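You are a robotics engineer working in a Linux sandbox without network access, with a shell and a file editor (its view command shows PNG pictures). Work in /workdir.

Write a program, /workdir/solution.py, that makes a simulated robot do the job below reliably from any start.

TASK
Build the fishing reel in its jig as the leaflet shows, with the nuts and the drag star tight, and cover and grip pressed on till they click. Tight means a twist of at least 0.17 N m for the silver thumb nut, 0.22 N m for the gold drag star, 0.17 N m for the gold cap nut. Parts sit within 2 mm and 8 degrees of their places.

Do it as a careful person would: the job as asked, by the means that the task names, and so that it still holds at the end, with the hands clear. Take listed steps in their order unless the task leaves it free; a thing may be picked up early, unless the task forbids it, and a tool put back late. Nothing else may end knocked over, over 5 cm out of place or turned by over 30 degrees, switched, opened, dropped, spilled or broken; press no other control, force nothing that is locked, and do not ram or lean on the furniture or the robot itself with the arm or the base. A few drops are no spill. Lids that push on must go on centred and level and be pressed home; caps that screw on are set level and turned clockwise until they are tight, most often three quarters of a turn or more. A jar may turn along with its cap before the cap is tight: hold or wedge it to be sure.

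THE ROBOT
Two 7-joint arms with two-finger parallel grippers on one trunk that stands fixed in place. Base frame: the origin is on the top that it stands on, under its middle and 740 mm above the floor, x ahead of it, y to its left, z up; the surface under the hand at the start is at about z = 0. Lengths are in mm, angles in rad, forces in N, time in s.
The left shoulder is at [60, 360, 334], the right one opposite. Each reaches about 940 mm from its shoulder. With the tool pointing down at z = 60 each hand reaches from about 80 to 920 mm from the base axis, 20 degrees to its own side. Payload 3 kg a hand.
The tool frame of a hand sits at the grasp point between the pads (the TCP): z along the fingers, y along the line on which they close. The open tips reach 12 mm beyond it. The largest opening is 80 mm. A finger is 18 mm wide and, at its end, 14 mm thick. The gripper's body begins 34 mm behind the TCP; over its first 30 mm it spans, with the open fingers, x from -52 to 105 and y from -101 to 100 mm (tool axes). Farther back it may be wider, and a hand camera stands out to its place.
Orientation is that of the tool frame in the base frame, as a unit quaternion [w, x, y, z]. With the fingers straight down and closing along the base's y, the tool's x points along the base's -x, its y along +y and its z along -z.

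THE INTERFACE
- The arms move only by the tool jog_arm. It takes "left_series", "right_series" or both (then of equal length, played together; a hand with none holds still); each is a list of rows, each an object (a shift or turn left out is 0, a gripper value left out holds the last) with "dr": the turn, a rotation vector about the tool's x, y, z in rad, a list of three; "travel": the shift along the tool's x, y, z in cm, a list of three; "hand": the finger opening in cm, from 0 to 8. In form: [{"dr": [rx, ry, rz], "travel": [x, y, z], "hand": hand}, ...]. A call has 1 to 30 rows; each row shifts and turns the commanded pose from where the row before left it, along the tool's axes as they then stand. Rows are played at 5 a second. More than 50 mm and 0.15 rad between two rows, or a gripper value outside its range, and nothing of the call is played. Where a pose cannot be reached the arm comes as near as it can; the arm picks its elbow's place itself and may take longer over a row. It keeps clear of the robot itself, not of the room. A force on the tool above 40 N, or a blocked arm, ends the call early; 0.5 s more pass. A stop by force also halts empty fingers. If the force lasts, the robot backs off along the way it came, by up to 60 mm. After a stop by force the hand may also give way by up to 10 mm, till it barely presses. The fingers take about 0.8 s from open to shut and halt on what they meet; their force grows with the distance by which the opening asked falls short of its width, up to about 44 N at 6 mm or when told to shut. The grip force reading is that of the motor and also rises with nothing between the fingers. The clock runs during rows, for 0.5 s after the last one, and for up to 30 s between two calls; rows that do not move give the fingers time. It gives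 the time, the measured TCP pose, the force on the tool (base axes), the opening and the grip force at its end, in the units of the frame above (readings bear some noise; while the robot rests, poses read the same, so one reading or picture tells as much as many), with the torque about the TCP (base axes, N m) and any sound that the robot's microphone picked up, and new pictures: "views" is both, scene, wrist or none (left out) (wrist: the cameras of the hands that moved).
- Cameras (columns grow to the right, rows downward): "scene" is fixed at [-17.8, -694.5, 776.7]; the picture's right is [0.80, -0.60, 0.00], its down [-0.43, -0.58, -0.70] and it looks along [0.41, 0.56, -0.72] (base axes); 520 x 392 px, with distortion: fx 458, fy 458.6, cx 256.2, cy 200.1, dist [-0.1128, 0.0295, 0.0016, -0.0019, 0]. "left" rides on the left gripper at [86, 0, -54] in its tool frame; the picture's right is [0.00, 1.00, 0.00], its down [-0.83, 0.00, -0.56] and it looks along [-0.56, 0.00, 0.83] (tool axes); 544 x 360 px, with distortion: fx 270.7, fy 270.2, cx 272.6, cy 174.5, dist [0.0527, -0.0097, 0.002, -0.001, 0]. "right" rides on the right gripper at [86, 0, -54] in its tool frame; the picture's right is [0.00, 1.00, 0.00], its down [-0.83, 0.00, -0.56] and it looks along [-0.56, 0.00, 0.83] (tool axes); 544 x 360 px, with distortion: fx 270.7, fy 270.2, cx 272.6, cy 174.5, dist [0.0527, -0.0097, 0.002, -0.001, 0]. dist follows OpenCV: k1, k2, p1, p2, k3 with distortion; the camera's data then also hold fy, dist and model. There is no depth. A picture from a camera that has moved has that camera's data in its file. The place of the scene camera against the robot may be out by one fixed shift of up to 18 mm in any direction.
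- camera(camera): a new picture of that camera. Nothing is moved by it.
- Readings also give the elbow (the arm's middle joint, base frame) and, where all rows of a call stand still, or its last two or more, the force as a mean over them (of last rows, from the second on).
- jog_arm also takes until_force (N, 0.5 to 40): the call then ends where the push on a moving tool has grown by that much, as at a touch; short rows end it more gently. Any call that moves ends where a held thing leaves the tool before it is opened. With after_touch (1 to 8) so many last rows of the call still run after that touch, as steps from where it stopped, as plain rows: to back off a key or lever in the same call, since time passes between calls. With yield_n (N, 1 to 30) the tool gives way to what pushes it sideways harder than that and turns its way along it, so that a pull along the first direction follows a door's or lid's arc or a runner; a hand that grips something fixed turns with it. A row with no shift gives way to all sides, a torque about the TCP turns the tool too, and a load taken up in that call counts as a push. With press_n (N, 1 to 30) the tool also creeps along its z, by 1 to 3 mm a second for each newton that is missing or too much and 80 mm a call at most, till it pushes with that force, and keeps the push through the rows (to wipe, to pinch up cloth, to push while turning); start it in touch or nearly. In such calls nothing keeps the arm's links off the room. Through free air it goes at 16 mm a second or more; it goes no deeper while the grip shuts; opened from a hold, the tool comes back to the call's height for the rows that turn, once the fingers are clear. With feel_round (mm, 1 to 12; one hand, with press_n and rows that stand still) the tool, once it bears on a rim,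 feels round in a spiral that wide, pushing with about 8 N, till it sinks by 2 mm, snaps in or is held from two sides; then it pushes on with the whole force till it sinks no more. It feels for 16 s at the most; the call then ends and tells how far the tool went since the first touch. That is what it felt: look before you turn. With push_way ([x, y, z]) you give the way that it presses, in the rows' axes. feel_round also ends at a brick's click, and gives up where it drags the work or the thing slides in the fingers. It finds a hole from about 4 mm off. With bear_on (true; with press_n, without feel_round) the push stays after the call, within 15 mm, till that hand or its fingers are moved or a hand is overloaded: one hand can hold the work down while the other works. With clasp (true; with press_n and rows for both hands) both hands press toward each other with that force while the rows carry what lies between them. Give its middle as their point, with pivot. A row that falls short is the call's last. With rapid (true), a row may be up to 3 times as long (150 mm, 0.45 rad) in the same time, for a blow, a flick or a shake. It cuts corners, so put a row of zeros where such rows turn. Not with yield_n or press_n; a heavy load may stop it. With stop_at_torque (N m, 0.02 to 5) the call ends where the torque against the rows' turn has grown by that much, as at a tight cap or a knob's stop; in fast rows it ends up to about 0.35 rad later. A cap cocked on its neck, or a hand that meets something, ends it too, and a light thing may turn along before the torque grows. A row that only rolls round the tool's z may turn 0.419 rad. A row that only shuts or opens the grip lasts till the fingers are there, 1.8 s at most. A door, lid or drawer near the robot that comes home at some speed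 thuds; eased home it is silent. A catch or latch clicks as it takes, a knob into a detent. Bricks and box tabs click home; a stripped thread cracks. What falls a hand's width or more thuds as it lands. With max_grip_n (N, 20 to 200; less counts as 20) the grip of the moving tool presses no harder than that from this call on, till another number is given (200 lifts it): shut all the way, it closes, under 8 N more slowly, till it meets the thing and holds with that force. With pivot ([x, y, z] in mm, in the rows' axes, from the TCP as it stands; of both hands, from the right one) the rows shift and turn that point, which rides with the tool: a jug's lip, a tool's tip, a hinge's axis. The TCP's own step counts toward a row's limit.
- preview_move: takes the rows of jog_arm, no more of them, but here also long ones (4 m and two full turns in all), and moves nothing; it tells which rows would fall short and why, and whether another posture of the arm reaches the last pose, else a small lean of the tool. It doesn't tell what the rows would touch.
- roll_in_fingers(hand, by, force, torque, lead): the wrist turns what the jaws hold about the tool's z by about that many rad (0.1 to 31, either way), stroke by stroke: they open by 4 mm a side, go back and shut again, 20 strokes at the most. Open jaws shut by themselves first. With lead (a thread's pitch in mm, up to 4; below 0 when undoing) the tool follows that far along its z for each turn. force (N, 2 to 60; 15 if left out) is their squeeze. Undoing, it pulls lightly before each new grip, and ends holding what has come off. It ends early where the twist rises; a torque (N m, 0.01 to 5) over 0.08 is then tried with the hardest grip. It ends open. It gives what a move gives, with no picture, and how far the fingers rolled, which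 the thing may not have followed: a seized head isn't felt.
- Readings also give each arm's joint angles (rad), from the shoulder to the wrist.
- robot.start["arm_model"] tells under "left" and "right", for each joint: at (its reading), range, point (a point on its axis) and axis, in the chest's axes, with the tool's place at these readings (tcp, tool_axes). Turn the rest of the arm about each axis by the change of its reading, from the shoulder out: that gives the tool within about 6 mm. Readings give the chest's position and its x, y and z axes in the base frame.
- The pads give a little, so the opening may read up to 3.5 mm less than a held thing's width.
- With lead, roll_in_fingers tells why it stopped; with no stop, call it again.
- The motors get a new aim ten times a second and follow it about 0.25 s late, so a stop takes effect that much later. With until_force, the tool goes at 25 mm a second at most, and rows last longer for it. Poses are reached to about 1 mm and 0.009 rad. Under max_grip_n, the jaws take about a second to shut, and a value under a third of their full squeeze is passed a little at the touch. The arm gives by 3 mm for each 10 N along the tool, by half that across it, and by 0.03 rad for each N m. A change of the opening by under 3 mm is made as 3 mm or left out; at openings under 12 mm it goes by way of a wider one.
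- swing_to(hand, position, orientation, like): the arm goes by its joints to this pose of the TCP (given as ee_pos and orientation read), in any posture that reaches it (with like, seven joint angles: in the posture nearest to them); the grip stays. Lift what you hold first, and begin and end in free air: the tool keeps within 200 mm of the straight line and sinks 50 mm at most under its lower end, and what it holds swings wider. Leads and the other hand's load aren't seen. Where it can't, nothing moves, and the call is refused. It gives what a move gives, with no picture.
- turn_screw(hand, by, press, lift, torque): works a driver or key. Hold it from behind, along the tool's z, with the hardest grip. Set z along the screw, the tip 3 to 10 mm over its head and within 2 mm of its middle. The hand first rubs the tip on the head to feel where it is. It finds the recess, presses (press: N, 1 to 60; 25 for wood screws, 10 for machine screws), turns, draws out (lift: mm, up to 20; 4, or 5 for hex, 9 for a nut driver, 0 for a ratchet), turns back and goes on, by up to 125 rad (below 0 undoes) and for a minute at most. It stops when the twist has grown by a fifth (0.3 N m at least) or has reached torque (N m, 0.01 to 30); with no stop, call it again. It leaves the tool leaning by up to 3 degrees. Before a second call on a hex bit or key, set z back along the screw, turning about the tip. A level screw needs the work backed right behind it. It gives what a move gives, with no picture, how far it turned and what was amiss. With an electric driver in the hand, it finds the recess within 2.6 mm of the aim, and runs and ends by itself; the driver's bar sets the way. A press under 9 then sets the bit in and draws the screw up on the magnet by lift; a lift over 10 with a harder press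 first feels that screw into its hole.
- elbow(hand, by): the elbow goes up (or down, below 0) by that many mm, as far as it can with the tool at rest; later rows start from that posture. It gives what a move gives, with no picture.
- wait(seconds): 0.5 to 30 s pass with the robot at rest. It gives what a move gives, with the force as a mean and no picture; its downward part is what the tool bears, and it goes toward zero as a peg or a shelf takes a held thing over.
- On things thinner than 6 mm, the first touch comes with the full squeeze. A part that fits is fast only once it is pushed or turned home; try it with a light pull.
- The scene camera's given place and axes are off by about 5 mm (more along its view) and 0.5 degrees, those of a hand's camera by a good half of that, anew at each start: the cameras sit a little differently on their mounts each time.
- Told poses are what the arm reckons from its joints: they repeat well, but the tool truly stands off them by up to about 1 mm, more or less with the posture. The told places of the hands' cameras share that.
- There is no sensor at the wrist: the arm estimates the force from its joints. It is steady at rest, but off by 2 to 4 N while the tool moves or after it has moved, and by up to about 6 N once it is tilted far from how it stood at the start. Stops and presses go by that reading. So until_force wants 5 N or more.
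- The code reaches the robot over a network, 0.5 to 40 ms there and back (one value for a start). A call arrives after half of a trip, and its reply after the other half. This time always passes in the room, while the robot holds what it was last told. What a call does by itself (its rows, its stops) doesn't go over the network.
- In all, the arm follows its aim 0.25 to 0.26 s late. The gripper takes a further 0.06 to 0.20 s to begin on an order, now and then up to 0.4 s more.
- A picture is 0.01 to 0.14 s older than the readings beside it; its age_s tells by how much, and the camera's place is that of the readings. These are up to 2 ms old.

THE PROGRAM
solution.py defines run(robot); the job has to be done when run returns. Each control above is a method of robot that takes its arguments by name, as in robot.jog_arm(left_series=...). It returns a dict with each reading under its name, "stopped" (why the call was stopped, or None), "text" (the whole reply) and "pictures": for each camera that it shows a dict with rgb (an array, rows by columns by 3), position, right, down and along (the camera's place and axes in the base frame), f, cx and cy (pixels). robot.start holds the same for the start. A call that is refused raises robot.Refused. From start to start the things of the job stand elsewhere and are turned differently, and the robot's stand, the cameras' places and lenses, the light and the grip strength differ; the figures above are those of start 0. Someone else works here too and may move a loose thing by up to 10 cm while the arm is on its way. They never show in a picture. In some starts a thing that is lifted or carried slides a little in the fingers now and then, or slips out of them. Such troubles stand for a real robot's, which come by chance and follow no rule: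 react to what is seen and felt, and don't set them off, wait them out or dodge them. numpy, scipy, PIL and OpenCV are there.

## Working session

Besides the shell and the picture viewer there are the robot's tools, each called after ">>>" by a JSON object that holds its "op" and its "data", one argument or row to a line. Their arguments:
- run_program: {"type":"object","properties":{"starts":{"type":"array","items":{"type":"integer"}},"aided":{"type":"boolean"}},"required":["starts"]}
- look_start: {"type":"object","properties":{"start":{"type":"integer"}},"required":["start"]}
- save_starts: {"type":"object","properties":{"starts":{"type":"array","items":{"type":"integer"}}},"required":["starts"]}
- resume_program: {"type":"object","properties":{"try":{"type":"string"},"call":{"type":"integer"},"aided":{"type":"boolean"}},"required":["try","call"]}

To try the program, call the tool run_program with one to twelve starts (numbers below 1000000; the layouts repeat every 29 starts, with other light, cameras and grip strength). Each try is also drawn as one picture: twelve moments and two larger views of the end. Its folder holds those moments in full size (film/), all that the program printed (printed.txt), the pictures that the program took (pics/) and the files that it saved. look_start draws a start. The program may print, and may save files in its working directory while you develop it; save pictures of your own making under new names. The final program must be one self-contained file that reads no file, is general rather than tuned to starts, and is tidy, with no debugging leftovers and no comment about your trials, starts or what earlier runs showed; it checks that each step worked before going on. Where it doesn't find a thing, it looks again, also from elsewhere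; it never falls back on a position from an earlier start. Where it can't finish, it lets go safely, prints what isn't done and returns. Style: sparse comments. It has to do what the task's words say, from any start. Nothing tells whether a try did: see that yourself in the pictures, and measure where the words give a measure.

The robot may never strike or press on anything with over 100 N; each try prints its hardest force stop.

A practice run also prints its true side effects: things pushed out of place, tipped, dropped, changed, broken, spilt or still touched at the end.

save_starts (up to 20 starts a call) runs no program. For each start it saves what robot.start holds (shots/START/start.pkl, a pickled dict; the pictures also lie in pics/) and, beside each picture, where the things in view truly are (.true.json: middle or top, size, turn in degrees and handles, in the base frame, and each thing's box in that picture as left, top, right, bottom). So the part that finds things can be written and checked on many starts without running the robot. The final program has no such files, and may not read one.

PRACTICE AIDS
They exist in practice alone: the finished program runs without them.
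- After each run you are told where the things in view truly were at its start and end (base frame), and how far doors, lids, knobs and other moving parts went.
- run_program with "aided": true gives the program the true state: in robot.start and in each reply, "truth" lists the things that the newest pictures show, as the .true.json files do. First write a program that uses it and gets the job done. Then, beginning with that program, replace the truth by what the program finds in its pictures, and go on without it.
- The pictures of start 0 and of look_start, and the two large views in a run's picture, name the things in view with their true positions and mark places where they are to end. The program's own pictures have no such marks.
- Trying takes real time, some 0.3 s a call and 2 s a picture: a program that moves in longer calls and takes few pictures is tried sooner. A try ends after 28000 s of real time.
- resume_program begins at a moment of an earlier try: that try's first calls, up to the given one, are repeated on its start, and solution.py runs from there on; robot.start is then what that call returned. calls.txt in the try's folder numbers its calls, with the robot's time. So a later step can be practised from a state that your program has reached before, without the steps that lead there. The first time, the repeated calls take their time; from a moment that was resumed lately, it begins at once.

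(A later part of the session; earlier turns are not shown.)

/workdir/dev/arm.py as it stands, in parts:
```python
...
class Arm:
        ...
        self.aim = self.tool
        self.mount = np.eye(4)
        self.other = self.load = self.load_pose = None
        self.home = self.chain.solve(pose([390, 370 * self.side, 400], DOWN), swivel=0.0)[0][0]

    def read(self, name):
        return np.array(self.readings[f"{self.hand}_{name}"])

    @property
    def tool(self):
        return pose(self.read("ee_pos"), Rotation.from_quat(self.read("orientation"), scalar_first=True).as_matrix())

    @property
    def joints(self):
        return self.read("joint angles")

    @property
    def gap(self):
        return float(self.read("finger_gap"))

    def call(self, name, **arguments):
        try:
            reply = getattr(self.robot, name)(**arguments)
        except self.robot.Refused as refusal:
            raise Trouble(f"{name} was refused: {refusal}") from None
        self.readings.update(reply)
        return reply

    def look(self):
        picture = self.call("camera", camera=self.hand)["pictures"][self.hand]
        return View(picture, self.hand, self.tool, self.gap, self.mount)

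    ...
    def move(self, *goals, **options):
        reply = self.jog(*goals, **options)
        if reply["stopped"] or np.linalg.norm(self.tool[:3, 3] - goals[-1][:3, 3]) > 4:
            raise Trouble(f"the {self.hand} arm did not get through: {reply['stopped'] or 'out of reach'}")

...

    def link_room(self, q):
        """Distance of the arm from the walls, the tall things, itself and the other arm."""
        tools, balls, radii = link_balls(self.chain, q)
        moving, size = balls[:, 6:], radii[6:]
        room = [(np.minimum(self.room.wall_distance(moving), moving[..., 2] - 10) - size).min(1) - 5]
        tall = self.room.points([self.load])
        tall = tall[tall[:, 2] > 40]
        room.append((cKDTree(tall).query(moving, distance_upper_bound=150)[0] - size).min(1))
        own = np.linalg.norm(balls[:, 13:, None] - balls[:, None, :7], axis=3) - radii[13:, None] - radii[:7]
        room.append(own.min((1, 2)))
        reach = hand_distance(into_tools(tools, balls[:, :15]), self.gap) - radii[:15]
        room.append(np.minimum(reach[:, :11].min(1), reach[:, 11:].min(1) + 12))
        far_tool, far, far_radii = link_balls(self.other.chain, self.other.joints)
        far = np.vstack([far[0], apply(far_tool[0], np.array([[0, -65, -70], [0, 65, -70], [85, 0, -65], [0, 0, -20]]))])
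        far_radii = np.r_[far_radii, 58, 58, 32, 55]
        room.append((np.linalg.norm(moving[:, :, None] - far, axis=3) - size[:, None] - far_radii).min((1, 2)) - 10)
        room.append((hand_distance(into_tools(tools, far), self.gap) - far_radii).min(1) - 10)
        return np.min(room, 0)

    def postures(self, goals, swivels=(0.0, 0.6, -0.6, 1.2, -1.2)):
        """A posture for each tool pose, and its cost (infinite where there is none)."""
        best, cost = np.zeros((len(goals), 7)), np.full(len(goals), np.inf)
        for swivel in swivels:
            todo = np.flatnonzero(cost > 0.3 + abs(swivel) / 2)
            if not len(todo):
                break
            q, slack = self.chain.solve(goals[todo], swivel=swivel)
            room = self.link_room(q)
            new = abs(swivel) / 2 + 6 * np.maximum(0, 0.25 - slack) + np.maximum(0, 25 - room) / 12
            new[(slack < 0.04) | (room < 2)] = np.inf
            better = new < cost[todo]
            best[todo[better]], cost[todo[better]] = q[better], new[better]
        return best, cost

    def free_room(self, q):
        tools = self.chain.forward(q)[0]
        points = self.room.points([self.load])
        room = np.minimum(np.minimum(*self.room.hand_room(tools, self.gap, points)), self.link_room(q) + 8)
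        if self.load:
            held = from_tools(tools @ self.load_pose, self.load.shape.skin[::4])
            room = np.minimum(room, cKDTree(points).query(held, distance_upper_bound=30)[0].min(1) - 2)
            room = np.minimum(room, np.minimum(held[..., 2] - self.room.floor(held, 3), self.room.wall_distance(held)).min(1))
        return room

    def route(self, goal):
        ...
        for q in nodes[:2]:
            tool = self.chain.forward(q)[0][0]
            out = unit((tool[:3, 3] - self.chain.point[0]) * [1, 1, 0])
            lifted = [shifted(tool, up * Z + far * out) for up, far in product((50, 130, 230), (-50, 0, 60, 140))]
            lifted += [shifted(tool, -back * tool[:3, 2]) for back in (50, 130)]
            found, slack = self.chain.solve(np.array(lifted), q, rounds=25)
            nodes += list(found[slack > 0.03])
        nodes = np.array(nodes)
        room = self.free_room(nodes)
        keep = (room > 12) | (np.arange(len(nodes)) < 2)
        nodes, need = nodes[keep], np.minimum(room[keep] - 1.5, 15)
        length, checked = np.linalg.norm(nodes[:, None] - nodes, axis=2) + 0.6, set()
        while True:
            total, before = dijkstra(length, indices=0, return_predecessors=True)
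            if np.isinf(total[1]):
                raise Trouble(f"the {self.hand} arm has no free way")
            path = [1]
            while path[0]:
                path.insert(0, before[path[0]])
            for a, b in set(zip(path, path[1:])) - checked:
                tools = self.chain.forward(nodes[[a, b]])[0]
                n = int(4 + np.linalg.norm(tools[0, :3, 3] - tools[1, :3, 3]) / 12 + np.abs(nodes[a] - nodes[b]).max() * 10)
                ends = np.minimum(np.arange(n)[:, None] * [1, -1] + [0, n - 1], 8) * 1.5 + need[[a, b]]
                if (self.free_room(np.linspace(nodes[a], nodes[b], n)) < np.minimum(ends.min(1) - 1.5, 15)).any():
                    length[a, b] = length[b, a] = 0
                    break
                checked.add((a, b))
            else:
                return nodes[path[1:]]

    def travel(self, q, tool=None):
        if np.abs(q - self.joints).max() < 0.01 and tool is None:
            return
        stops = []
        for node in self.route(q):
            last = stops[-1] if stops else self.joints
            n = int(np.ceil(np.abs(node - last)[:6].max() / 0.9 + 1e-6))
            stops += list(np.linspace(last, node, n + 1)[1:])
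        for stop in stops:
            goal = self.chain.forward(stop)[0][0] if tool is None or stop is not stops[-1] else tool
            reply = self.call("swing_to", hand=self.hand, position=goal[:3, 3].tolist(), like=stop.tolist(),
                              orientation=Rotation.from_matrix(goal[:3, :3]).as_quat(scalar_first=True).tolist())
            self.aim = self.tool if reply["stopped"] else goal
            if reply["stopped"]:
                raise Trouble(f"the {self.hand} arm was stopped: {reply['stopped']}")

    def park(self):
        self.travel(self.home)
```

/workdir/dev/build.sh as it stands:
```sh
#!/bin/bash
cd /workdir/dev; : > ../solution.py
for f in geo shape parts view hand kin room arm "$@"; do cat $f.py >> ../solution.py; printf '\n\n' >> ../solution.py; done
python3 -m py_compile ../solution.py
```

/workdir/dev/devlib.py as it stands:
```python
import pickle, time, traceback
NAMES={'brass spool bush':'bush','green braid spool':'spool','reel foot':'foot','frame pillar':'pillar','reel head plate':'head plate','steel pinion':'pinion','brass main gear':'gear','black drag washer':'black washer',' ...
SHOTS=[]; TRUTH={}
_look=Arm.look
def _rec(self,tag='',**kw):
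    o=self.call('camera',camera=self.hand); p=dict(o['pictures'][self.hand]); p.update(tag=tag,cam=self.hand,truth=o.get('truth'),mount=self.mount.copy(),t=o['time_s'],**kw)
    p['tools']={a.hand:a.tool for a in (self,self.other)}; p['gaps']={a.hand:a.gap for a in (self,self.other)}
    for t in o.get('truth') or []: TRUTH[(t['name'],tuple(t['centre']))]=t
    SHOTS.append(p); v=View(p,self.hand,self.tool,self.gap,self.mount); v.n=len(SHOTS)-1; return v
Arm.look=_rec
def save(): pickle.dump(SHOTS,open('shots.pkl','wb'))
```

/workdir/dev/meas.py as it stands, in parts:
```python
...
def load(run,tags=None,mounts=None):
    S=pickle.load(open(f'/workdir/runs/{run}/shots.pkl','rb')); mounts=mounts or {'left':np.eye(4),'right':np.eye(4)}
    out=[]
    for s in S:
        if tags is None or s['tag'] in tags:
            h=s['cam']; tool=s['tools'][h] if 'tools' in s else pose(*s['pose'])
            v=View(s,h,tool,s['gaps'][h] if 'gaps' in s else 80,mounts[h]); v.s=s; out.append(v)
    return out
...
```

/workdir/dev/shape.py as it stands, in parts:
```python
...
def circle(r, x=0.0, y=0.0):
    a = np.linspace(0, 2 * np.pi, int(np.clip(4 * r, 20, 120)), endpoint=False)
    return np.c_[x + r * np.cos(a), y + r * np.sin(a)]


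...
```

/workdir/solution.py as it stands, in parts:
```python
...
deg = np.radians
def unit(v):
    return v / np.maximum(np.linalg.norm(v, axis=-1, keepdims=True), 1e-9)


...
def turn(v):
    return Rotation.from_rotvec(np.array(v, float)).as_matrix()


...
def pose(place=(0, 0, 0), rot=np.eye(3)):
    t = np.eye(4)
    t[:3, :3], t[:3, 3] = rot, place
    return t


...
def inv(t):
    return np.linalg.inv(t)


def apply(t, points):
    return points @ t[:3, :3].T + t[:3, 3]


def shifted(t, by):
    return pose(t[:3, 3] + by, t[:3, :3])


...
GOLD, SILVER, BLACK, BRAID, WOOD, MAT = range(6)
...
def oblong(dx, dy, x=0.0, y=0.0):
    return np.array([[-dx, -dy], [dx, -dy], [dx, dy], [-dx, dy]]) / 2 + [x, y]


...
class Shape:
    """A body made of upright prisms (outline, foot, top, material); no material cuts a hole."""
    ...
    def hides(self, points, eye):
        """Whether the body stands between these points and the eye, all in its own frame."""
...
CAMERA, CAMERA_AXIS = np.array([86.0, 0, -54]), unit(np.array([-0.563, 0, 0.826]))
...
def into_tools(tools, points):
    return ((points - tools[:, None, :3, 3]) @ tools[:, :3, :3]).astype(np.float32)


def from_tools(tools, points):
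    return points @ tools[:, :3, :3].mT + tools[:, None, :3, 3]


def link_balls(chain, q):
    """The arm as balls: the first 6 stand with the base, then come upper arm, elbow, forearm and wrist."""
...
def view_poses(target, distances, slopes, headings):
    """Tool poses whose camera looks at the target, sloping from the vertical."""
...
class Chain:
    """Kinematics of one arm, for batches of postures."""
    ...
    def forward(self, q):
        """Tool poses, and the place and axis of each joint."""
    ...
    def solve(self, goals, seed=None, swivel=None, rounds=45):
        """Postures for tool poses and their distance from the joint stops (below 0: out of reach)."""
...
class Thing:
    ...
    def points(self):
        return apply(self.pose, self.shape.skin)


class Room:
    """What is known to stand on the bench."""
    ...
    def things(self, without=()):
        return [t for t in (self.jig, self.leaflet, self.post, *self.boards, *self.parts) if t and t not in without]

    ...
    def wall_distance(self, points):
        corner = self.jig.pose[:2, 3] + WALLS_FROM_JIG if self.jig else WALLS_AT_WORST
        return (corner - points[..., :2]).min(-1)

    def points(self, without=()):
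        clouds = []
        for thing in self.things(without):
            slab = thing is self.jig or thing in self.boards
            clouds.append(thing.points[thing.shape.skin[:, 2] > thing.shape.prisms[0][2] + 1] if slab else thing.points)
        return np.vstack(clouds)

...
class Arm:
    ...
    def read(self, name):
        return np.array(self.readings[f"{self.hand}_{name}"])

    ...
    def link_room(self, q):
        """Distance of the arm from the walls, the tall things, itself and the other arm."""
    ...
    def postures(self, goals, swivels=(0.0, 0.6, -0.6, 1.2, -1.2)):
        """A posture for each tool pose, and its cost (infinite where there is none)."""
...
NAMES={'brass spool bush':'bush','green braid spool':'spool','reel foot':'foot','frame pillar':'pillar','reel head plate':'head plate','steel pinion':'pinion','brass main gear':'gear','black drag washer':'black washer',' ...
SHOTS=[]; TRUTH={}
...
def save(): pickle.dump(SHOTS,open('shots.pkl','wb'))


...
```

View /workdir/start0/pics/000_scene.png

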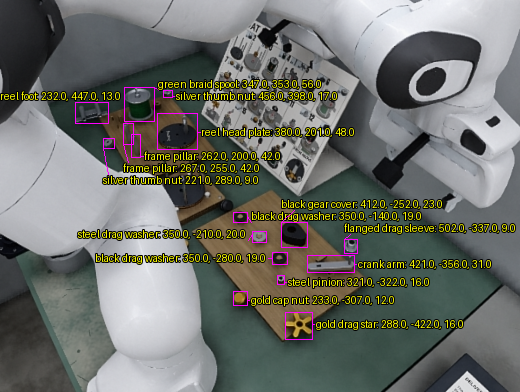

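```bash
cd /workdir; cat > /tmp/t1.py <<'EOF'
import pickle,time
exec(open('/workdir/solution.py').read())
np.set_printoptions(precision=2,suppress=True,linewidth=160)
st=pickle.load(open('/workdir/shots/2/start.pkl','rb'))
room=Room(); rd=dict(st); L,R=Arm(None,rd,'left',room),Arm(None,rd,'right',room); L.other,R.other=R,L
print(L.chain.low,L.chain.high,L.home,R.home)
rd['right_joint angles']=R.home
room.jig=Thing('jig',pose([285,0,0])); room.leaflet=Thing('leaflet',pose([493,0,0]))
for tgt in ([125,410,0],[125,240,0],[125,530,0],[305,530,0],[485,530,0],[125,70,0]):
  G=view_poses(np.array(tgt,float),[300],[10,25,40],[0,-30,30,-60,60,-90,90,-135,135,180])
  t=time.time(); q,c=L.postures(G); print(tgt,time.time()-t); print(c.reshape(3,-1))
  q,s=L.chain.solve(G,swivel=0.); print(s.reshape(3,-1)); print(L.link_room(q).reshape(3,-1))
EOF
python3 /tmp/t1.py
```

```text
[-2.86 -1.73 -2.86  0.1  -2.86 -0.58 -3.65] [2.86 1.73 2.86 3.04 2.86 3.12 2.08] [-0.03 -0.73 -0.    2.56 -0.    1.32 -0.03] [-0.03 -0.73  0.    2.56 -0.    1.32 -0.03]
[125, 410, 0] 0.12149333953857422
[[inf inf inf inf inf inf inf inf inf inf]
 [inf inf inf inf inf inf inf inf inf inf]
 [inf inf inf inf inf inf inf inf inf inf]]
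[[-1. -1. -1. -1. -1. -1. -1. -1. -1. -1.]
 [-1. -1. -1. -1. -1. -1. -1. -1. -1. -1.]
 [-1. -1. -1. -1. -1. -1. -1. -1. -1. -1.]]
[[ -36.17  -24.44  -53.58  -74.18  -53.63 -104.74  -14.42  -87.38  -62.45  -45.72]
 [ -37.09  -29.7   -28.9   -23.27  -36.26    5.39  -34.89   32.41  -23.67   26.61]
 [ -31.23  -10.82 -155.7   -36.41 -148.55   20.1  -125.29  -56.38   19.92  -73.43]]
[125, 240, 0] 0.11594533920288086
[[inf inf inf inf inf inf inf inf inf inf]
 [inf inf inf inf inf inf inf inf inf inf]
 [inf inf inf inf inf inf inf inf inf inf]]
[[-1. -1. -1.  0. -1. -1. -1. -1. -1. -1.]
 [-1. -1. -1. -1. -1. -1. -1. -1. -1. -1.]
 [-1. -1. -1. -1. -1. -1.  0. -1. -1. -1.]]
[[   5.04  -39.09  -32.56  -34.81  -23.34  -52.7    14.57  -46.05 -153.36 -144.61]
 [-152.79 -147.   -152.42 -150.44 -134.07 -123.74 -135.67  -60.04 -123.49  -11.67]
 [-134.21 -139.12 -129.81 -145.78    0.43  -26.83  -22.81   -3.39   26.42   10.36]]
[125, 530, 0] 0.11550736427307129
[[inf inf inf inf inf inf inf inf inf inf]
 [inf inf inf inf inf inf inf inf inf inf]
 [inf inf inf inf inf inf inf inf inf inf]]
[[ 0.   -1.    0.05 -1.    0.04 -1.    0.04 -1.   -1.   -1.  ]
 [-1.   -1.   -1.   -1.   -1.   -1.   -1.   -1.   -1.   -1.  ]
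 [-1.   -1.   -1.    0.04 -1.    0.03 -1.    0.04 -1.    0.  ]]
[[ -41.85  -29.58  -57.37  -38.95  -72.01  -17.56  -85.78   30.81  -56.05   -1.95]
 [ -19.79  -35.23   -3.01  -46.59  -22.76  -52.44   -4.62  -53.77   -0.72   18.47]
 [ -36.69  -54.35  -16.72  -91.95   -2.41 -108.81  -22.32  -71.96   -2.14  -63.64]]
[305, 530, 0] 0.11101055145263672
[[0.97 0.26  inf 0.98  inf  inf  inf  inf  inf  inf]
 [1.99 2.83 1.48  inf 1.23  inf 1.22 2.94 1.12 2.24]
 [ inf  inf  inf  inf  inf  inf  inf  inf 0.57 2.92]]
[[ 0.3   0.21  0.34  0.09  0.32  0.02  0.24 -1.    0.07 -1.  ]
 [ 0.04  0.05  0.04  0.06  0.04  0.07  0.05  0.07  0.06  0.08]
 [-1.    0.04 -1.    0.12 -1.    0.27 -1.    0.39  0.16  0.16]]
[[  -0.05   29.2   -34.39   43.8   -72.01  -70.57  -85.78  -40.85  -55.67    8.55]
 [ -16.03  -15.83  -15.68  -16.     27.32  -14.04   28.92    2.3    25.43   -8.89]
 [   7.82  -45.9    22.88  -91.95  -44.73 -108.81  -64.21  -71.96   90.67   -1.81]]
[485, 530, 0] 0.10308575630187988
[[1.54 0.3   inf 0.    inf 0.    inf 0.3   inf 2.48]
 [1.27 2.13 0.71  inf 0.24  inf 0.    inf 0.12 2.54]
 [1.22  inf 0.74  inf 0.13  inf 0.    inf 0.57 3.23]]
[[0.85 0.75 0.87 0.62 0.81 0.47 0.68 0.31 0.46 0.19]
 [0.48 0.49 0.48 0.52 0.49 0.54 0.51 0.57 0.23 0.06]
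 [0.16 0.31 0.13 0.51 0.23 0.71 0.41 0.8  0.16 0.25]]
[[ -10.59   21.4   -41.61   40.88  -72.01   40.07  -85.78    9.48  -55.67   -4.37]
 [  -1.37  -13.76   11.28  -23.46   22.11  -27.5    28.92  -17.36   25.43    7.89]
 [  17.    -45.9    54.96  -91.95   78.8  -108.81   88.71  -74.41   87.43  -10.71]]
[125, 70, 0] 0.11069965362548828
[[0.58 0.   1.2  0.    inf 0.    inf 0.11  inf 1.24]
 [1.19 1.22 1.1  1.23 0.98 1.32 1.07 1.31 1.07 1.15]
 [3.09  inf  inf  inf 0.91  inf 0.    inf 0.   0.53]]
[[ 0.15  0.27  0.05  0.33 -1.    0.34 -1.    0.23 -1.    0.06]
 [ 0.05  0.05  0.07  0.04  0.09  0.04  0.07  0.05  0.07  0.06]
 [ 0.02 -1.    0.15 -1.    0.13 -1.    0.37  0.01  0.35  0.16]]
[[  60.3    80.12   61.51   83.14    8.52   52.44  -73.59   32.56  -22.52   20.15]
 [  27.32   25.01   38.38   32.94   30.31  -20.86   47.75   -5.35   46.71   24.92]
 [   3.58  -29.44   -5.58 -125.05   10.36 -114.6    37.7    10.53  115.15   90.95]]
```

```bash
cd /workdir; cat /tmp/tab.py; cat > /tmp/plot.py <<'EOF'
import json,glob,numpy as np,cv2
im=np.full((800,1300,3),255,np.uint8)
def P(x,y): return (int(650-y),int(720-x))
for s in (360,-360):
    cv2.circle(im,P(60,s),80,(0,0,0),1); cv2.circle(im,P(60,s),260,(150,150,150),1)
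cv2.circle(im,P(0,0),55,(0,0,0),1)
N={}
for k in range(19):
    T={}
    for f in glob.glob(f'shots/{k}/pics/*.true.json'):
        d=json.load(open(f))
        if k==0 and not T: print(str(d)[:600])
        for t in (d if isinstance(d,list) else d.get('things',[])):
            c=t.get('centre') or t.get('middle') or t.get('top'); T[(t['name'],tuple(c))]=t
    for (n,c),t in T.items():
        col=(0,0,255) if t.get('tilt') else (200,0,0)
        cv2.circle(im,P(c[0],c[1]),3,col,-1); cv2.putText(im,n.split()[-1][:4]+str(k),P(c[0]-3,c[1]-4),0,.3,col,1)
cv2.imwrite('/tmp/m.png',im)
EOF
python3 /tmp/plot.py
```

```text
import json,sys,glob
for i in map(int,sys.argv[1:]):
    seen={}
    for f in sorted(glob.glob(f'shots/{i}/pics/*.true.json')):
        for t in json.load(open(f))['things']:
            t.pop('box',None)
            seen[(t['name'],tuple(t.get('centre',t.get('top',[]))))]=t
    print('--- start',i)
    for k in sorted(seen):
        t=seen[k]; print('  ',t['name'],t.get('centre'),t['size'],t['yaw'],t['tilt'],t['foot_top_z'],{a:b for a,b in t.items() if a not in('name','centre','size','yaw','tilt','foot_top_z')} or '')
{'time_s': 0.0, 'things': [{'name': 'green braid spool', 'centre': [347.0, 353.0, 56.0], 'size': [71.0, 71.0, 92.0], 'yaw': 180.0, 'tilt': 0, 'foot_top_z': [10.0, 102.0], 'box': [124, 87, 154, 121]}, {'name': 'reel foot', 'centre': [232.0, 447.0, 13.0], 'size': [92.0, 26.0, 64.0], 'yaw': 167.0, 'tilt': 90, 'foot_top_z': [0.0, 26.0], 'box': [75, 102, 108, 123]}, {'name': 'frame pillar', 'centre': [267.0, 255.0, 42.0], 'size': [13.0, 13.0, 64.0], 'yaw': -95.0, 'tilt': 0, 'foot_top_z': [10.0, 74.0], 'box': [123, 123, 133, 144]}, {'name': 'frame pillar', 'centre': [262.0, 200.0, 42.0], 'size': [13
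```

View /tmp/m.png

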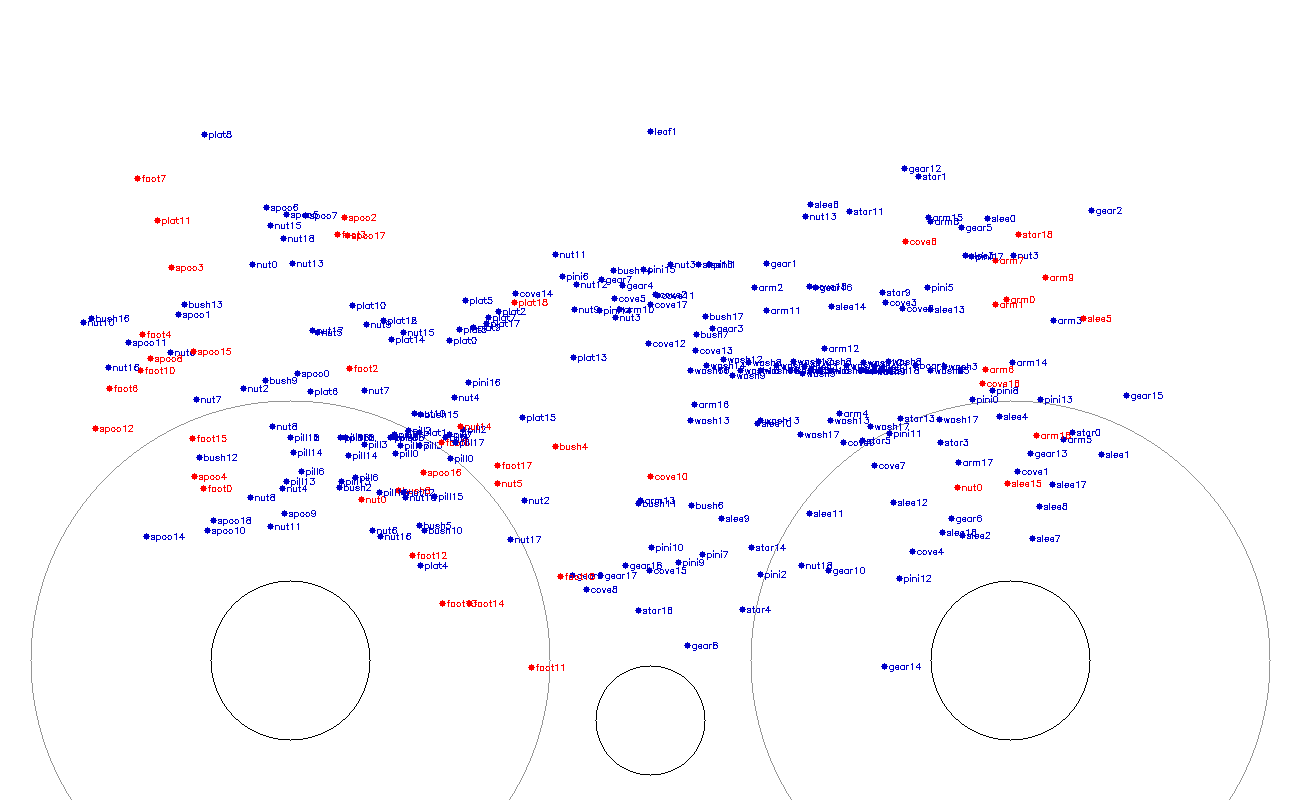

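```bash
cd /workdir/dev; cat > scout.py <<'EOF'
class Scout:
    """Chooses where the hand cameras look from."""

    def __init__(self, arms, room):
        self.arms, self.room = arms, room

    def sees(self, arm, q, tools, points, screens):
        """For each tool pose, which points its camera has in free view."""
        eyes = from_tools(tools, CAMERA[None])
        p = into_tools(tools, points) - CAMERA
        depth = p @ CAMERA_AXIS
        down = p @ np.cross(CAMERA_AXIS, Y)
        seen = (np.abs(p[..., 1]) < 0.9 * depth) & (down > -0.58 * depth) & (down < 0.24 * depth)
        _, own, radii = link_balls(arm.chain, q)
        far = link_balls(arm.other.chain, arm.other.home)[1][0]
        ways = unit(points - eyes)
        for ball, radius in [*zip(own[:, :11].swapaxes(0, 1), radii), *zip(far[:6], radii)]:
            to_ball = ball.reshape(-1, 1, 3) - eyes
            along = np.clip((to_ball * ways).sum(2), 0, np.linalg.norm(points - eyes, axis=2))
            seen &= np.linalg.norm(to_ball - along[..., None] * ways, axis=2) > radius
        for thing in screens:
            back = inv(thing.pose)
            for row, eye in zip(seen, eyes):
                row[row] = ~thing.shape.hides(apply(back, points[row]), apply(back, eye[0]))
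        return seen

    def stances(self, arm, tools, swivels):
        """Those of the tool poses that the arm can take, with postures and costs."""
        q, cost = arm.postures(tools, swivels)
        ok = np.isfinite(cost)
        if ok.any():
            ok[ok] = arm.free_room(q[ok]) > 12
        return tools[ok], q[ok], cost[ok], ok

    def bench_cells(self):
        cells = np.array(list(product(range(35, 630, 30), range(-540, 700, 30), [10.0])))
        keep = (self.room.wall_distance(cells) > 10) & (np.linalg.norm(cells[:, :2], axis=1) > 65)
        for arm in self.arms:
            keep &= np.linalg.norm((cells - arm.chain.point[0])[:, :2], axis=1) > 105
        beside = apply(inv(self.room.leaflet.pose), cells)
        return cells[keep & ((beside[:, 0] < -5) | (np.abs(beside[:, 1]) > 215))]

    def survey(self, times=2, offset=0.0):
        """Pictures that show each spot of the bench so many times."""
        cells, options, seen = self.bench_cells(), [], []
        for arm in self.arms:
            targets = product(np.arange(120, 560, 85) + offset, arm.side * (np.arange(-40, 560, 85) + offset), [0])
            tools = np.vstack([view_poses(t, [310], [3, 22], range(0, 360, 45)) for t in np.array(list(targets))])
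            tools, q, cost, _ = self.stances(arm, tools, (0.0,))
            ways = from_tools(tools, CAMERA[None]) - cells
            clear = self.sees(arm, q, tools, cells, [self.room.leaflet, self.room.post])
            seen.append(clear & (np.linalg.norm(ways, axis=2) < 430))
            options += zip([arm] * len(q), tools, q, cost)
        seen, costs = np.vstack(seen), np.array([o[3] for o in options])
        eyes = np.array([apply(o[1], CAMERA) for o in options])
        wanted, chosen = np.full(len(cells), times), []
        while True:
            gain = seen @ np.maximum(wanted, 0) ** 0.5 / (1 + costs / 3)
            best = gain.argmax()
            if gain[best] < 1.5:
                break
            chosen.append(options[best])
            wanted -= seen[best]
            seen[np.linalg.norm(eyes - eyes[best], axis=1) < 70] &= ~seen[best]
        views = []
        while chosen:
            arm, tool, q, _ = chosen.pop(int(np.argmin([np.linalg.norm(o[2] - o[0].joints) + 9 * o[0].side for o in chosen])))
            views += self.look_from(arm, tool, q)
        return views

    def look_from(self, arm, tool, q):
        try:
            arm.other.park()
            arm.travel(q, tool)
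        except Trouble:
            return []
        return [arm.look()]

    def look_at(self, target, distance=150, earlier=(), slope=15, arms=None, without=()):
        """A close picture of the target, from another side than the earlier ones."""
        target, options = np.array(target, float), []
        distances, slopes = distance + np.array([0, 40, 90, 170]), np.clip(slope + np.array([0, -14, 14]), 0, 55)
        tools = view_poses(target, distances, slopes, range(0, 360, 30))
        price = np.array([0.7 * i + 0.3 * (j > 0) for i, j, _ in product(range(4), range(3), range(12))])
        ways = unit(from_tools(tools, CAMERA[None])[:, 0] - target)
        for view in earlier:
            price += 6 * np.maximum(0, deg(45) - np.arccos(np.clip(ways @ unit(view.eye - target), -1, 1)))
        rim = target + np.vstack([12 * np.eye(3), -12 * np.eye(3)[:2]])
        screens = [t for t in self.room.things(without) if np.linalg.norm(t.middle - target) < 120 + t.shape.radius]
        for arm in arms or self.arms:
            free, q, cost, ok = self.stances(arm, tools, (0.0, 0.7, -0.7))
            if len(q):
                hidden = 1 - self.sees(arm, q, free, rim, screens).mean(1)
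                cost += price[ok] + 6 * hidden + 0.15 * np.linalg.norm(q - arm.joints, axis=1)
                options += [(c + 0.4 * (not arm.other.parked), arm, t, p) for c, t, p in zip(cost, free, q)]
        for _, arm, tool, q in sorted(options, key=lambda o: o[0])[:4]:
            for view in self.look_from(arm, tool, q):
                return [view]
        return []
EOF
python3 - <<'EOF'
s=open('/workdir/dev/arm.py').read()
s=s.replace('''    def call(self, name''','''    @property
    def parked(self):
        return np.abs(self.joints - self.home).max() < 0.15

    def call(self, name''')
s=s.replace('''    def park(self):
        self.travel(self.home)''','''    def park(self):
        if not self.parked:
            self.travel(self.home)''')
s=s.replace('''        if np.abs(q - self.joints).max() < 0.01 and tool is None:
            return
''','')
s=s.replace("def link_room(self, q):","def link_room(self, q, beside=None):").replace("link_balls(self.other.chain, self.other.joints)","link_balls(self.other.chain, self.other.home)")
s=s.replace("def link_room(self, q, beside=None):","def link_room(self, q):")
open('/workdir/dev/arm.py','w').write(s)
EOF
cat > e5r.py <<'EOF'
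def run(robot):
    room=Room(); rd=dict(robot.start); L,R=Arm(robot,rd,'left',room),Arm(robot,rd,'right',room); L.other,R.other=R,L
    t0=time.time(); sc=Scout([L,R],room)
    def tag(vs,t,**kw):
        for v in vs: SHOTS[v.n].update(tag=t,**kw)
        return vs
    for a in (L,R): a.move(shifted(a.tool,Z*(400-a.tool[2,3])))
    for a in (R,L) if abs(R.tool[1,3])<abs(L.tool[1,3]) else (L,R): a.park()
    for a in (L,R):
        G=view_poses(np.array([310,50+110*a.side,0.]),[480],[10],[0]); tag(sc.look_from(a,G[0],a.postures(G)[0][0]),'high')
    jig=[t for t in TRUTH.values() if t['name']=='reel tail plate'][0]; print(jig['centre'])
    c=np.array([*jig['centre'][:2],0.]); room.jig=Thing('jig',pose(c)); room.leaflet=Thing('leaflet',pose(c+[208,0,0]))
    lid=Thing('leaflet',pose()); lid.shape=Shape((oblong(620,1200),0,110,WOOD),cell=10); lid.pose=pose([330,50,0]); room.parts.append(lid)
    try:
        tag(sc.survey(),'survey')
        print('survey',len(SHOTS),time.time()-t0,rd['time_s'])
        room.parts=[]; T=[t for t in TRUTH.values() if t['name'] in NAMES]
        for t in T:
            th=Thing(NAMES[t['name']],pose()); r=max(t['size'][:2])/2+3
            if t['tilt']: r=max(t['size'])/2+3
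            th.shape=Shape((circle(r),0,t['foot_top_z'][1],WOOD),cell=2); th.pose=pose([*t['centre'][:2],0]); room.parts.append(th); th.t=t
        print(len(T))
        for a in (L,R):
            vs=[]
            for d,sl in ((190,35),(190,35),(180,10),(260,45),(190,35)): vs+=tag(sc.look_at(c+[0,0,60],d,vs,sl,[a],[room.jig]),'jig')
        for th in sorted(room.parts,key=lambda t:t.pose[1,3]):
            t=th.t; k=th.kind
            if 'washer' in k and t['centre'][1]<c[1]-240: continue
            d=180 if k in('spool','head plate') else 140; vs=[]
            for sl in (12,42,42): vs+=tag(sc.look_at(t['centre'],d,vs,sl,None,[th]),'close',thing=t)
            if len(vs)<3: print('few',k,t['centre'])
    except Exception: traceback.print_exc()
    save(); print('done',time.time()-t0,rd['time_s'],len(SHOTS))
EOF
./build.sh scout devlib e5r
cat > /workdir/dev/fake.py <<'EOF'
# dev: kinematic stand-in for the robot, for dry runs
import pickle,glob,json
class Fake:
    class Refused(Exception): pass
    def __init__(s,k):
        s.start=pickle.load(open(f'/workdir/shots/{k}/start.pkl','rb')); s.r=dict(s.start); s.n=0
        s.ch={h:Chain(s.start['arm_model'][h],np.array(s.start['chest position']),s.start['chest axes']) for h in('left','right')}
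        s.truth=[t for f in glob.glob(f'/workdir/shots/{k}/pics/*.true.json') for t in json.load(open(f))['things']]+[dict(name='reel tail plate',centre=[285,0,60])]
        s.r['stopped']=None
    def set(s,h,q):
        T=s.ch[h].forward(q)[0][0]; s.n+=1
        s.r.update({h+'_joint angles':list(q),h+'_ee_pos':list(T[:3,3]),h+'_orientation':Rotation.from_matrix(T[:3,:3]).as_quat(scalar_first=True)}); return dict(s.r)
    def swing_to(s,hand,position,orientation,like): return s.set(hand,np.array(like))
    def jog_arm(s,**kw):
        for h in('left','right'):
            q=np.array(s.r[h+'_joint angles']); T=s.ch[h].forward(q)[0][0]
            for r in kw.get(h+'_series',[]):
                T=T@pose(np.array(r.get('travel',[0,0,0]))*10,turn(r.get('dr',[0,0,0])))
                if 'hand' in r: s.r[h+'_finger_gap']=r['hand']*10
                q=s.ch[h].solve(T,q,rounds=8)[0][0]
            s.set(h,q)
        return dict(s.r)
    def camera(s,camera): return dict(s.r,truth=s.truth)
EOF
cd /tmp; cat > /tmp/t1.py <<'EOF'
exec(open('/workdir/solution.py').read()); exec(open('/workdir/dev/fake.py').read())
f=Fake(14); run(f); print(f.n)
for s in SHOTS:
    T=s['tools'][s['cam']]; e=apply(T,CAMERA); a=T[:3,:3]@CAMERA_AXIS
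    print(s['tag'],s['cam'],e.round(),(e-a*e[2]/a[2]).round()[:2],np.degrees(np.arccos(-a[2])).round(),s.get('thing',{}).get('name'),np.linalg.norm(e-s.get('thing',{}).get('centre',e)).round())
EOF
time python3 /tmp/t1.py
```

```text
[285, 0, 60]
survey 22 3.3145318031311035 0.0
16
few spool [184.0, 504.0, 46.0]
done 33.14450764656067 0.0 77
117
high left [227. 160. 473.] [310. 160.] 10.0 None 0.0
high right [227. -60. 473.] [310. -60.] 10.0 None 0.0
survey right [ 359. -300.  310.] [ 375. -300.] 3.0 None 0.0
survey right [ 429. -300.  287.] [ 545. -300.] 22.0 None 0.0
survey right [ 375. -231.  310.] [ 375. -215.] 3.0 None 0.0
survey right [ 375. -454.  310.] [ 375. -470.] 3.0 None 0.0
survey right [ 290. -539.  310.] [ 290. -555.] 3.0 None 0.0
survey right [ 205. -539.  310.] [ 205. -555.] 3.0 None 0.0
survey left [279. 374. 310.] [290. 385.] 3.0 None 0.0
survey left [364. 374. 310.] [375. 385.] 3.0 None 0.0
survey left [364. 311. 310.] [375. 300.] 3.0 None 0.0
survey left [279. 311. 310.] [290. 300.] 3.0 None 0.0
survey left [375. 486. 310.] [375. 470.] 3.0 None 0.0
survey left [476. 130. 310.] [460. 130.] 3.0 None 0.0
survey left [391. -40. 310.] [375. -40.] 3.0 None 0.0
survey left [279. -29. 310.] [290. -40.] 3.0 None 0.0
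survey left [189. -40. 310.] [205. -40.] 3.0 None 0.0
survey left [104. -40. 310.] [120. -40.] 3.0 None 0.0
survey left [104.  45. 310.] [120.  45.] 3.0 None 0.0
survey left [194. 374. 310.] [205. 385.] 3.0 None 0.0
survey left [290. 354. 287.] [290. 470.] 22.0 None 0.0
survey left [576. 385. 287.] [460. 385.] 22.0 None 0.0
jig left [339. -94. 216.] [264.  36.] 35.0 None 0.0
jig left [339. -94. 216.] [264.  36.] 35.0 None 0.0
jig left [322. -63. 224.] [272.  23.] 24.0 None 0.0
jig left [ 377. -159.  244.] [255.  52.] 45.0 None 0.0
jig left [339. -94. 216.] [264.  36.] 35.0 None 0.0
jig right [231. -94. 216.] [306.  36.] 35.0 None 0.0
jig right [191. -54. 216.] [321.  21.] 35.0 None 0.0
jig right [254.   0. 237.] [296.   0.] 10.0 None 0.0
jig right [101.  -0. 244.] [345.  -0.] 45.0 None 0.0
jig right [191.  54. 216.] [321. -21.] 35.0 None 0.0
close right [ 333. -347.  152.] [ 361. -364.] 12.0 crank arm 140.0
close right [ 457. -419.   95.] [ 339. -351.] 55.0 crank arm 140.0
close right [ 457. -419.   95.] [ 339. -351.] 55.0 crank arm 140.0
close left [  54. -234.  145.] [  54. -234.] 0.0 brass main gear 140.0
close left [  -3. -135.   85.] [  58. -240.] 55.0 brass main gear 140.0
close left [  -3. -135.   85.] [  58. -240.] 55.0 brass main gear 140.0
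close left [ 330. -211.  156.] [ 358. -194.] 12.0 black drag washer 140.0
close left [ 261. -196.  123.] [ 372. -196.] 42.0 black drag washer 140.0
close left [ 261. -196.  123.] [ 372. -196.] 42.0 black drag washer 140.0
close left [ 389. -196.  156.] [ 417. -179.] 12.0 flanged drag sleeve 140.0
close left [ 320. -181.  123.] [ 431. -181.] 42.0 flanged drag sleeve 140.0
close left [ 320. -181.  123.] [ 431. -181.] 42.0 flanged drag sleeve 140.0
close left [ 326. -126.  157.] [ 359. -126.] 12.0 steel drag washer 140.0
close left [274. -79. 124.] [ 371. -135.] 42.0 steel drag washer 140.0
close left [274. -79. 124.] [ 371. -135.] 42.0 steel drag washer 140.0
close left [ 144. -101.  143.] [ 174. -101.] 12.0 gold drag star 140.0
close left [ 92. -54. 110.] [ 178. -104.] 42.0 gold drag star 140.0
close left [ 92. -54. 110.] [ 178. -104.] 42.0 gold drag star 140.0
close left [330. -71. 156.] [358. -54.] 12.0 black drag washer 140.0
close left [274.  -9. 123.] [370. -65.] 42.0 black drag washer 140.0
close left [274.  -9. 123.] [370. -65.] 42.0 black drag washer 140.0
close left [475.  52. 145.] [449.  36.] 12.0 brass spool bush 140.0
close left [369.  84. 112.] [456.  33.] 42.0 brass spool bush 140.0
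close left [369.  84. 112.] [456.  33.] 42.0 brass spool bush 140.0
close left [381.  51. 143.] [411.  51.] 12.0 steel pinion 140.0
close left [329.  98. 110.] [415.  48.] 42.0 steel pinion 140.0
close left [329.  98. 110.] [415.  48.] 42.0 steel pinion 140.0
close left [398. 135. 150.] [430. 135.] 12.0 black gear cover 140.0
close left [346. 182. 117.] [437. 129.] 42.0 black gear cover 140.0
close left [346. 182. 117.] [437. 129.] 42.0 black gear cover 140.0
close right [ 88. 181. 150.] [120. 181.] 12.0 reel foot 140.0
close right [ 70. 100. 117.] [123. 191.] 42.0 reel foot 140.0
close right [ 70. 100. 117.] [123. 191.] 42.0 reel foot 140.0
close right [323. 190. 146.] [292. 190.] 12.0 silver thumb nut 140.0
close right [388. 190. 113.] [286. 190.] 42.0 silver thumb nut 140.0
close right [388. 190. 113.] [286. 190.] 42.0 silver thumb nut 140.0
close right [413. 278. 224.] [372. 254.] 12.0 reel head plate 180.0
close right [509. 185. 151.] [322. 293.] 55.0 reel head plate 180.0
close right [509. 185. 151.] [322. 293.] 55.0 reel head plate 180.0
close right [318. 333. 168.] [247. 292.] 26.0 frame pillar 140.0
close right [359. 302. 146.] [227. 302.] 42.0 frame pillar 140.0
close right [359. 302. 146.] [227. 302.] 42.0 frame pillar 140.0
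close right [268. 386. 179.] [268. 348.] 12.0 frame pillar 140.0
close right [268. 423. 166.] [268. 335.] 28.0 frame pillar 140.0
close right [268. 423. 166.] [268. 335.] 28.0 frame pillar 140.0
real	0m33.808s
user	0m34.816s
sys	0m0.176s
```

```bash
cd /workdir/dev; python3 - <<'EOF'
s=open('/workdir/dev/arm.py').read()
s=s.replace("def link_room(self, q):","def link_room(self, q, beside):").replace("link_balls(self.other.chain, self.other.home)","link_balls(self.other.chain, beside)")
s=s.replace("room = self.link_room(q)\n","room = self.link_room(q, self.other.home)\n")
s=s.replace("def free_room(self, q):","def free_room(self, q, beside):").replace("self.link_room(q) + 8","self.link_room(q, beside) + 8")
s=s.replace("room = self.free_room(nodes)","room = self.free_room(nodes, self.other.joints)")
s=s.replace("if (self.free_room(np.linspace(nodes[a], nodes[b], n)) < np.minimum(ends.min(1) - 1.5, 15)).any():","between = self.free_room(np.linspace(nodes[a], nodes[b], n), self.other.joints)\n                if (between < np.minimum(ends.min(1) - 1.5, 15)).any():")
open('/workdir/dev/arm.py','w').write(s)
s=open('/workdir/dev/scout.py').read()
s=s.replace("arm.free_room(q[ok])","arm.free_room(q[ok], arm.other.home)")
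open('/workdir/dev/scout.py','w').write(s)
EOF
./build.sh scout devlib e5r; cd /tmp; sed -i 's/^for s in SHOTS:/for s in []:/' t1.py; python3 t1.py
```

```text
[285, 0, 60]
survey 22 3.4055895805358887 0.0
16
few spool [184.0, 504.0, 46.0]
done 35.161056995391846 0.0 77
117
```

>>> {"op": "run_program", "data": {
  "starts": [14,8],
  "aided": true
}}

```text
start 14: the program crashed; ended at 7 s after 6 calls; force stops 0; side effects: none; picture: runs/008_start14/film.png
truly, at the start (base frame, mm): brass spool bush middle [450.0, 37.0, 8.0], turned 26.0 degrees; green braid spool middle [184.0, 504.0, 46.0], turned 139.0 degrees; reel foot middle [117.0, 181.0, 13.0], turned 95.0 degrees; frame pillar middle [268.0, 357.0, 42.0], turned -92.0 degrees; frame pillar middle [265.0, 302.0, 42.0], turned -92.0 degrees; reel head plate middle [381.0, 259.0, 48.0], turned -92.0 degrees; steel pinion middle [410.0, 51.0, 6.0], turned -148.0 degrees; brass main gear middle [54.0, -234.0, 5.0], turned 129.0 degrees; black drag washer middle [355.0, -56.0, 19.0], turned -90.0 degrees; steel drag washer middle [355.0, -126.0, 20.0], turned -90.0 degrees; black drag washer middle [355.0, -196.0, 19.0], turned -90.0 degrees; flanged drag sleeve middle [414.0, -181.0, 19.0], turned 85.0 degrees; crank arm middle [358.0, -362.0, 15.0], turned -101.0 degrees; silver thumb nut middle [294.0, 190.0, 9.0], turned -39.0 degrees; black gear cover middle [427.0, 135.0, 13.0], turned 8.0 degrees; gold drag star middle [173.0, -101.0, 6.0], turned -136.0 degrees
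truly, at the end (base frame, mm): brass spool bush middle [450.0, 37.0, 8.0], turned 26.0 degrees; green braid spool middle [184.0, 504.0, 46.0], turned 139.0 degrees; reel foot middle [117.0, 181.0, 13.0], turned 95.0 degrees; frame pillar middle [268.0, 357.0, 42.0], turned -92.0 degrees; frame pillar middle [265.0, 302.0, 42.0], turned -92.0 degrees; reel head plate middle [381.0, 259.0, 48.0], turned -92.0 degrees; steel pinion middle [410.0, 51.0, 6.0], turned -148.0 degrees; brass main gear middle [54.0, -234.0, 5.0], turned 129.0 degrees; black drag washer middle [355.0, -56.0, 19.0], turned -90.0 degrees; steel drag washer middle [355.0, -126.0, 20.0], turned -90.0 degrees; black drag washer middle [355.0, -196.0, 19.0], turned -90.0 degrees; flanged drag sleeve middle [414.0, -181.0, 19.0], turned 85.0 degrees; crank arm middle [358.0, -362.0, 15.0], turned -101.0 degrees; silver thumb nut middle [326.0, 541.0, 7.0], turned 91.0 degrees; silver thumb nut middle [294.0, 190.0, 9.0], turned -39.0 degrees; black gear cover middle [427.0, 135.0, 13.0], turned 8.0 degrees
Traceback (most recent call last):
  File "solution.py", line 792, in run
    G=view_poses(np.array([310,50+110*a.side,0.]),[480],[10],[0]); tag(sc.look_from(a,G[0],a.postures(G)[0][0]),'high')
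                                                                       ~~~~~~~~~~~~^^^^^^^^^^^^^^^^^^^^^^^^^^^^
  File "solution.py", line 745, in look_from
    return [arm.look()]
            ~~~~~~~~^^
  File "solution.py", line 775, in _rec
    o=self.call('camera',camera=self.hand); p=dict(o['pictures'][self.hand]); p.update(tag=tag,cam=self.hand,truth=o.get('truth'),mount=self.mount.copy(),t=o['time_s'],**kw)
                                                                                                                                                            ~^^^^^^^^^^
KeyError: 'time_s'

start 8: the program crashed; ended at 8 s after 6 calls; force stops 0; side effects: none; picture: runs/008_start8/film.png
truly, at the start (base frame, mm): brass spool bush middle [230.0, 252.0, 11.0], turned -87.0 degrees; green braid spool middle [362.0, 500.0, 47.0], turned 66.0 degrees; reel foot middle [278.0, 209.0, 23.0], turned 0.0 degrees; frame pillar middle [283.0, 310.0, 42.0], turned -90.0 degrees; frame pillar middle [283.0, 255.0, 42.0], turned -90.0 degrees; reel head plate middle [586.0, 446.0, 38.0], turned -174.0 degrees; steel pinion middle [330.0, -342.0, 16.0], turned -56.0 degrees; brass main gear middle [75.0, -37.0, 5.0], turned -83.0 degrees; black drag washer middle [358.0, -98.0, 19.0], turned -89.0 degrees; steel drag washer middle [359.0, -168.0, 20.0], turned -89.0 degrees; black drag washer middle [359.0, -238.0, 19.0], turned -89.0 degrees; flanged drag sleeve middle [214.0, -389.0, 9.0], turned -13.0 degrees; crank arm middle [499.0, -280.0, 15.0], turned -18.0 degrees; silver thumb nut middle [223.0, 400.0, 7.0], turned 65.0 degrees; silver thumb nut middle [294.0, 378.0, 17.0], turned 95.0 degrees; black gear cover middle [131.0, 64.0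, 13.0], turned -5.0 degrees
truly, at the end (base frame, mm): brass spool bush middle [230.0, 252.0, 11.0], turned -87.0 degrees; green braid spool middle [362.0, 500.0, 47.0], turned 66.0 degrees; reel foot middle [278.0, 209.0, 23.0], turned 0.0 degrees; frame pillar middle [283.0, 310.0, 42.0], turned -90.0 degrees; frame pillar middle [283.0, 255.0, 42.0], turned -90.0 degrees; reel head plate middle [586.0, 446.0, 38.0], turned -174.0 degrees; steel pinion middle [330.0, -342.0, 16.0], turned -56.0 degrees; brass main gear middle [75.0, -37.0, 5.0], turned -83.0 degrees; black drag washer middle [358.0, -98.0, 19.0], turned -89.0 degrees; steel drag washer middle [359.0, -168.0, 20.0], turned -89.0 degrees; black drag washer middle [359.0, -238.0, 19.0], turned -89.0 degrees; flanged drag sleeve middle [214.0, -389.0, 9.0], turned -13.0 degrees; crank arm middle [499.0, -280.0, 15.0], turned -18.0 degrees; silver thumb nut middle [223.0, 400.0, 7.0], turned 65.0 degrees; silver thumb nut middle [294.0, 378.0, 17.0], turned 95.0 degrees; black gear cover middle [131.0, 64.0, 13.0], turned -5.0 degrees
Traceback (most recent call last):
  File "solution.py", line 792, in run
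    G=view_poses(np.array([310,50+110*a.side,0.]),[480],[10],[0]); tag(sc.look_from(a,G[0],a.postures(G)[0][0]),'high')
                                                                       ~~~~~~~~~~~~^^^^^^^^^^^^^^^^^^^^^^^^^^^^
  File "solution.py", line 745, in look_from
    return [arm.look()]
            ~~~~~~~~^^
  File "solution.py", line 775, in _rec
    o=self.call('camera',camera=self.hand); p=dict(o['pictures'][self.hand]); p.update(tag=tag,cam=self.hand,truth=o.get('truth'),mount=self.mount.copy(),t=o['time_s'],**kw)
                                                                                                                                                            ~^^^^^^^^^^
KeyError: 'time_s'
```

```bash
ls /workdir/runs
```

```text
002_start1
003_start1
004_start2
006_start2
007_start0
007_start2
008_start14
008_start8
```

```bash
cd /workdir/dev; sed -i "s/t=o\['time_s'\]/t=self.readings['time_s']/" devlib.py; ./build.sh scout devlib e5r
```

```text
(no output)
```

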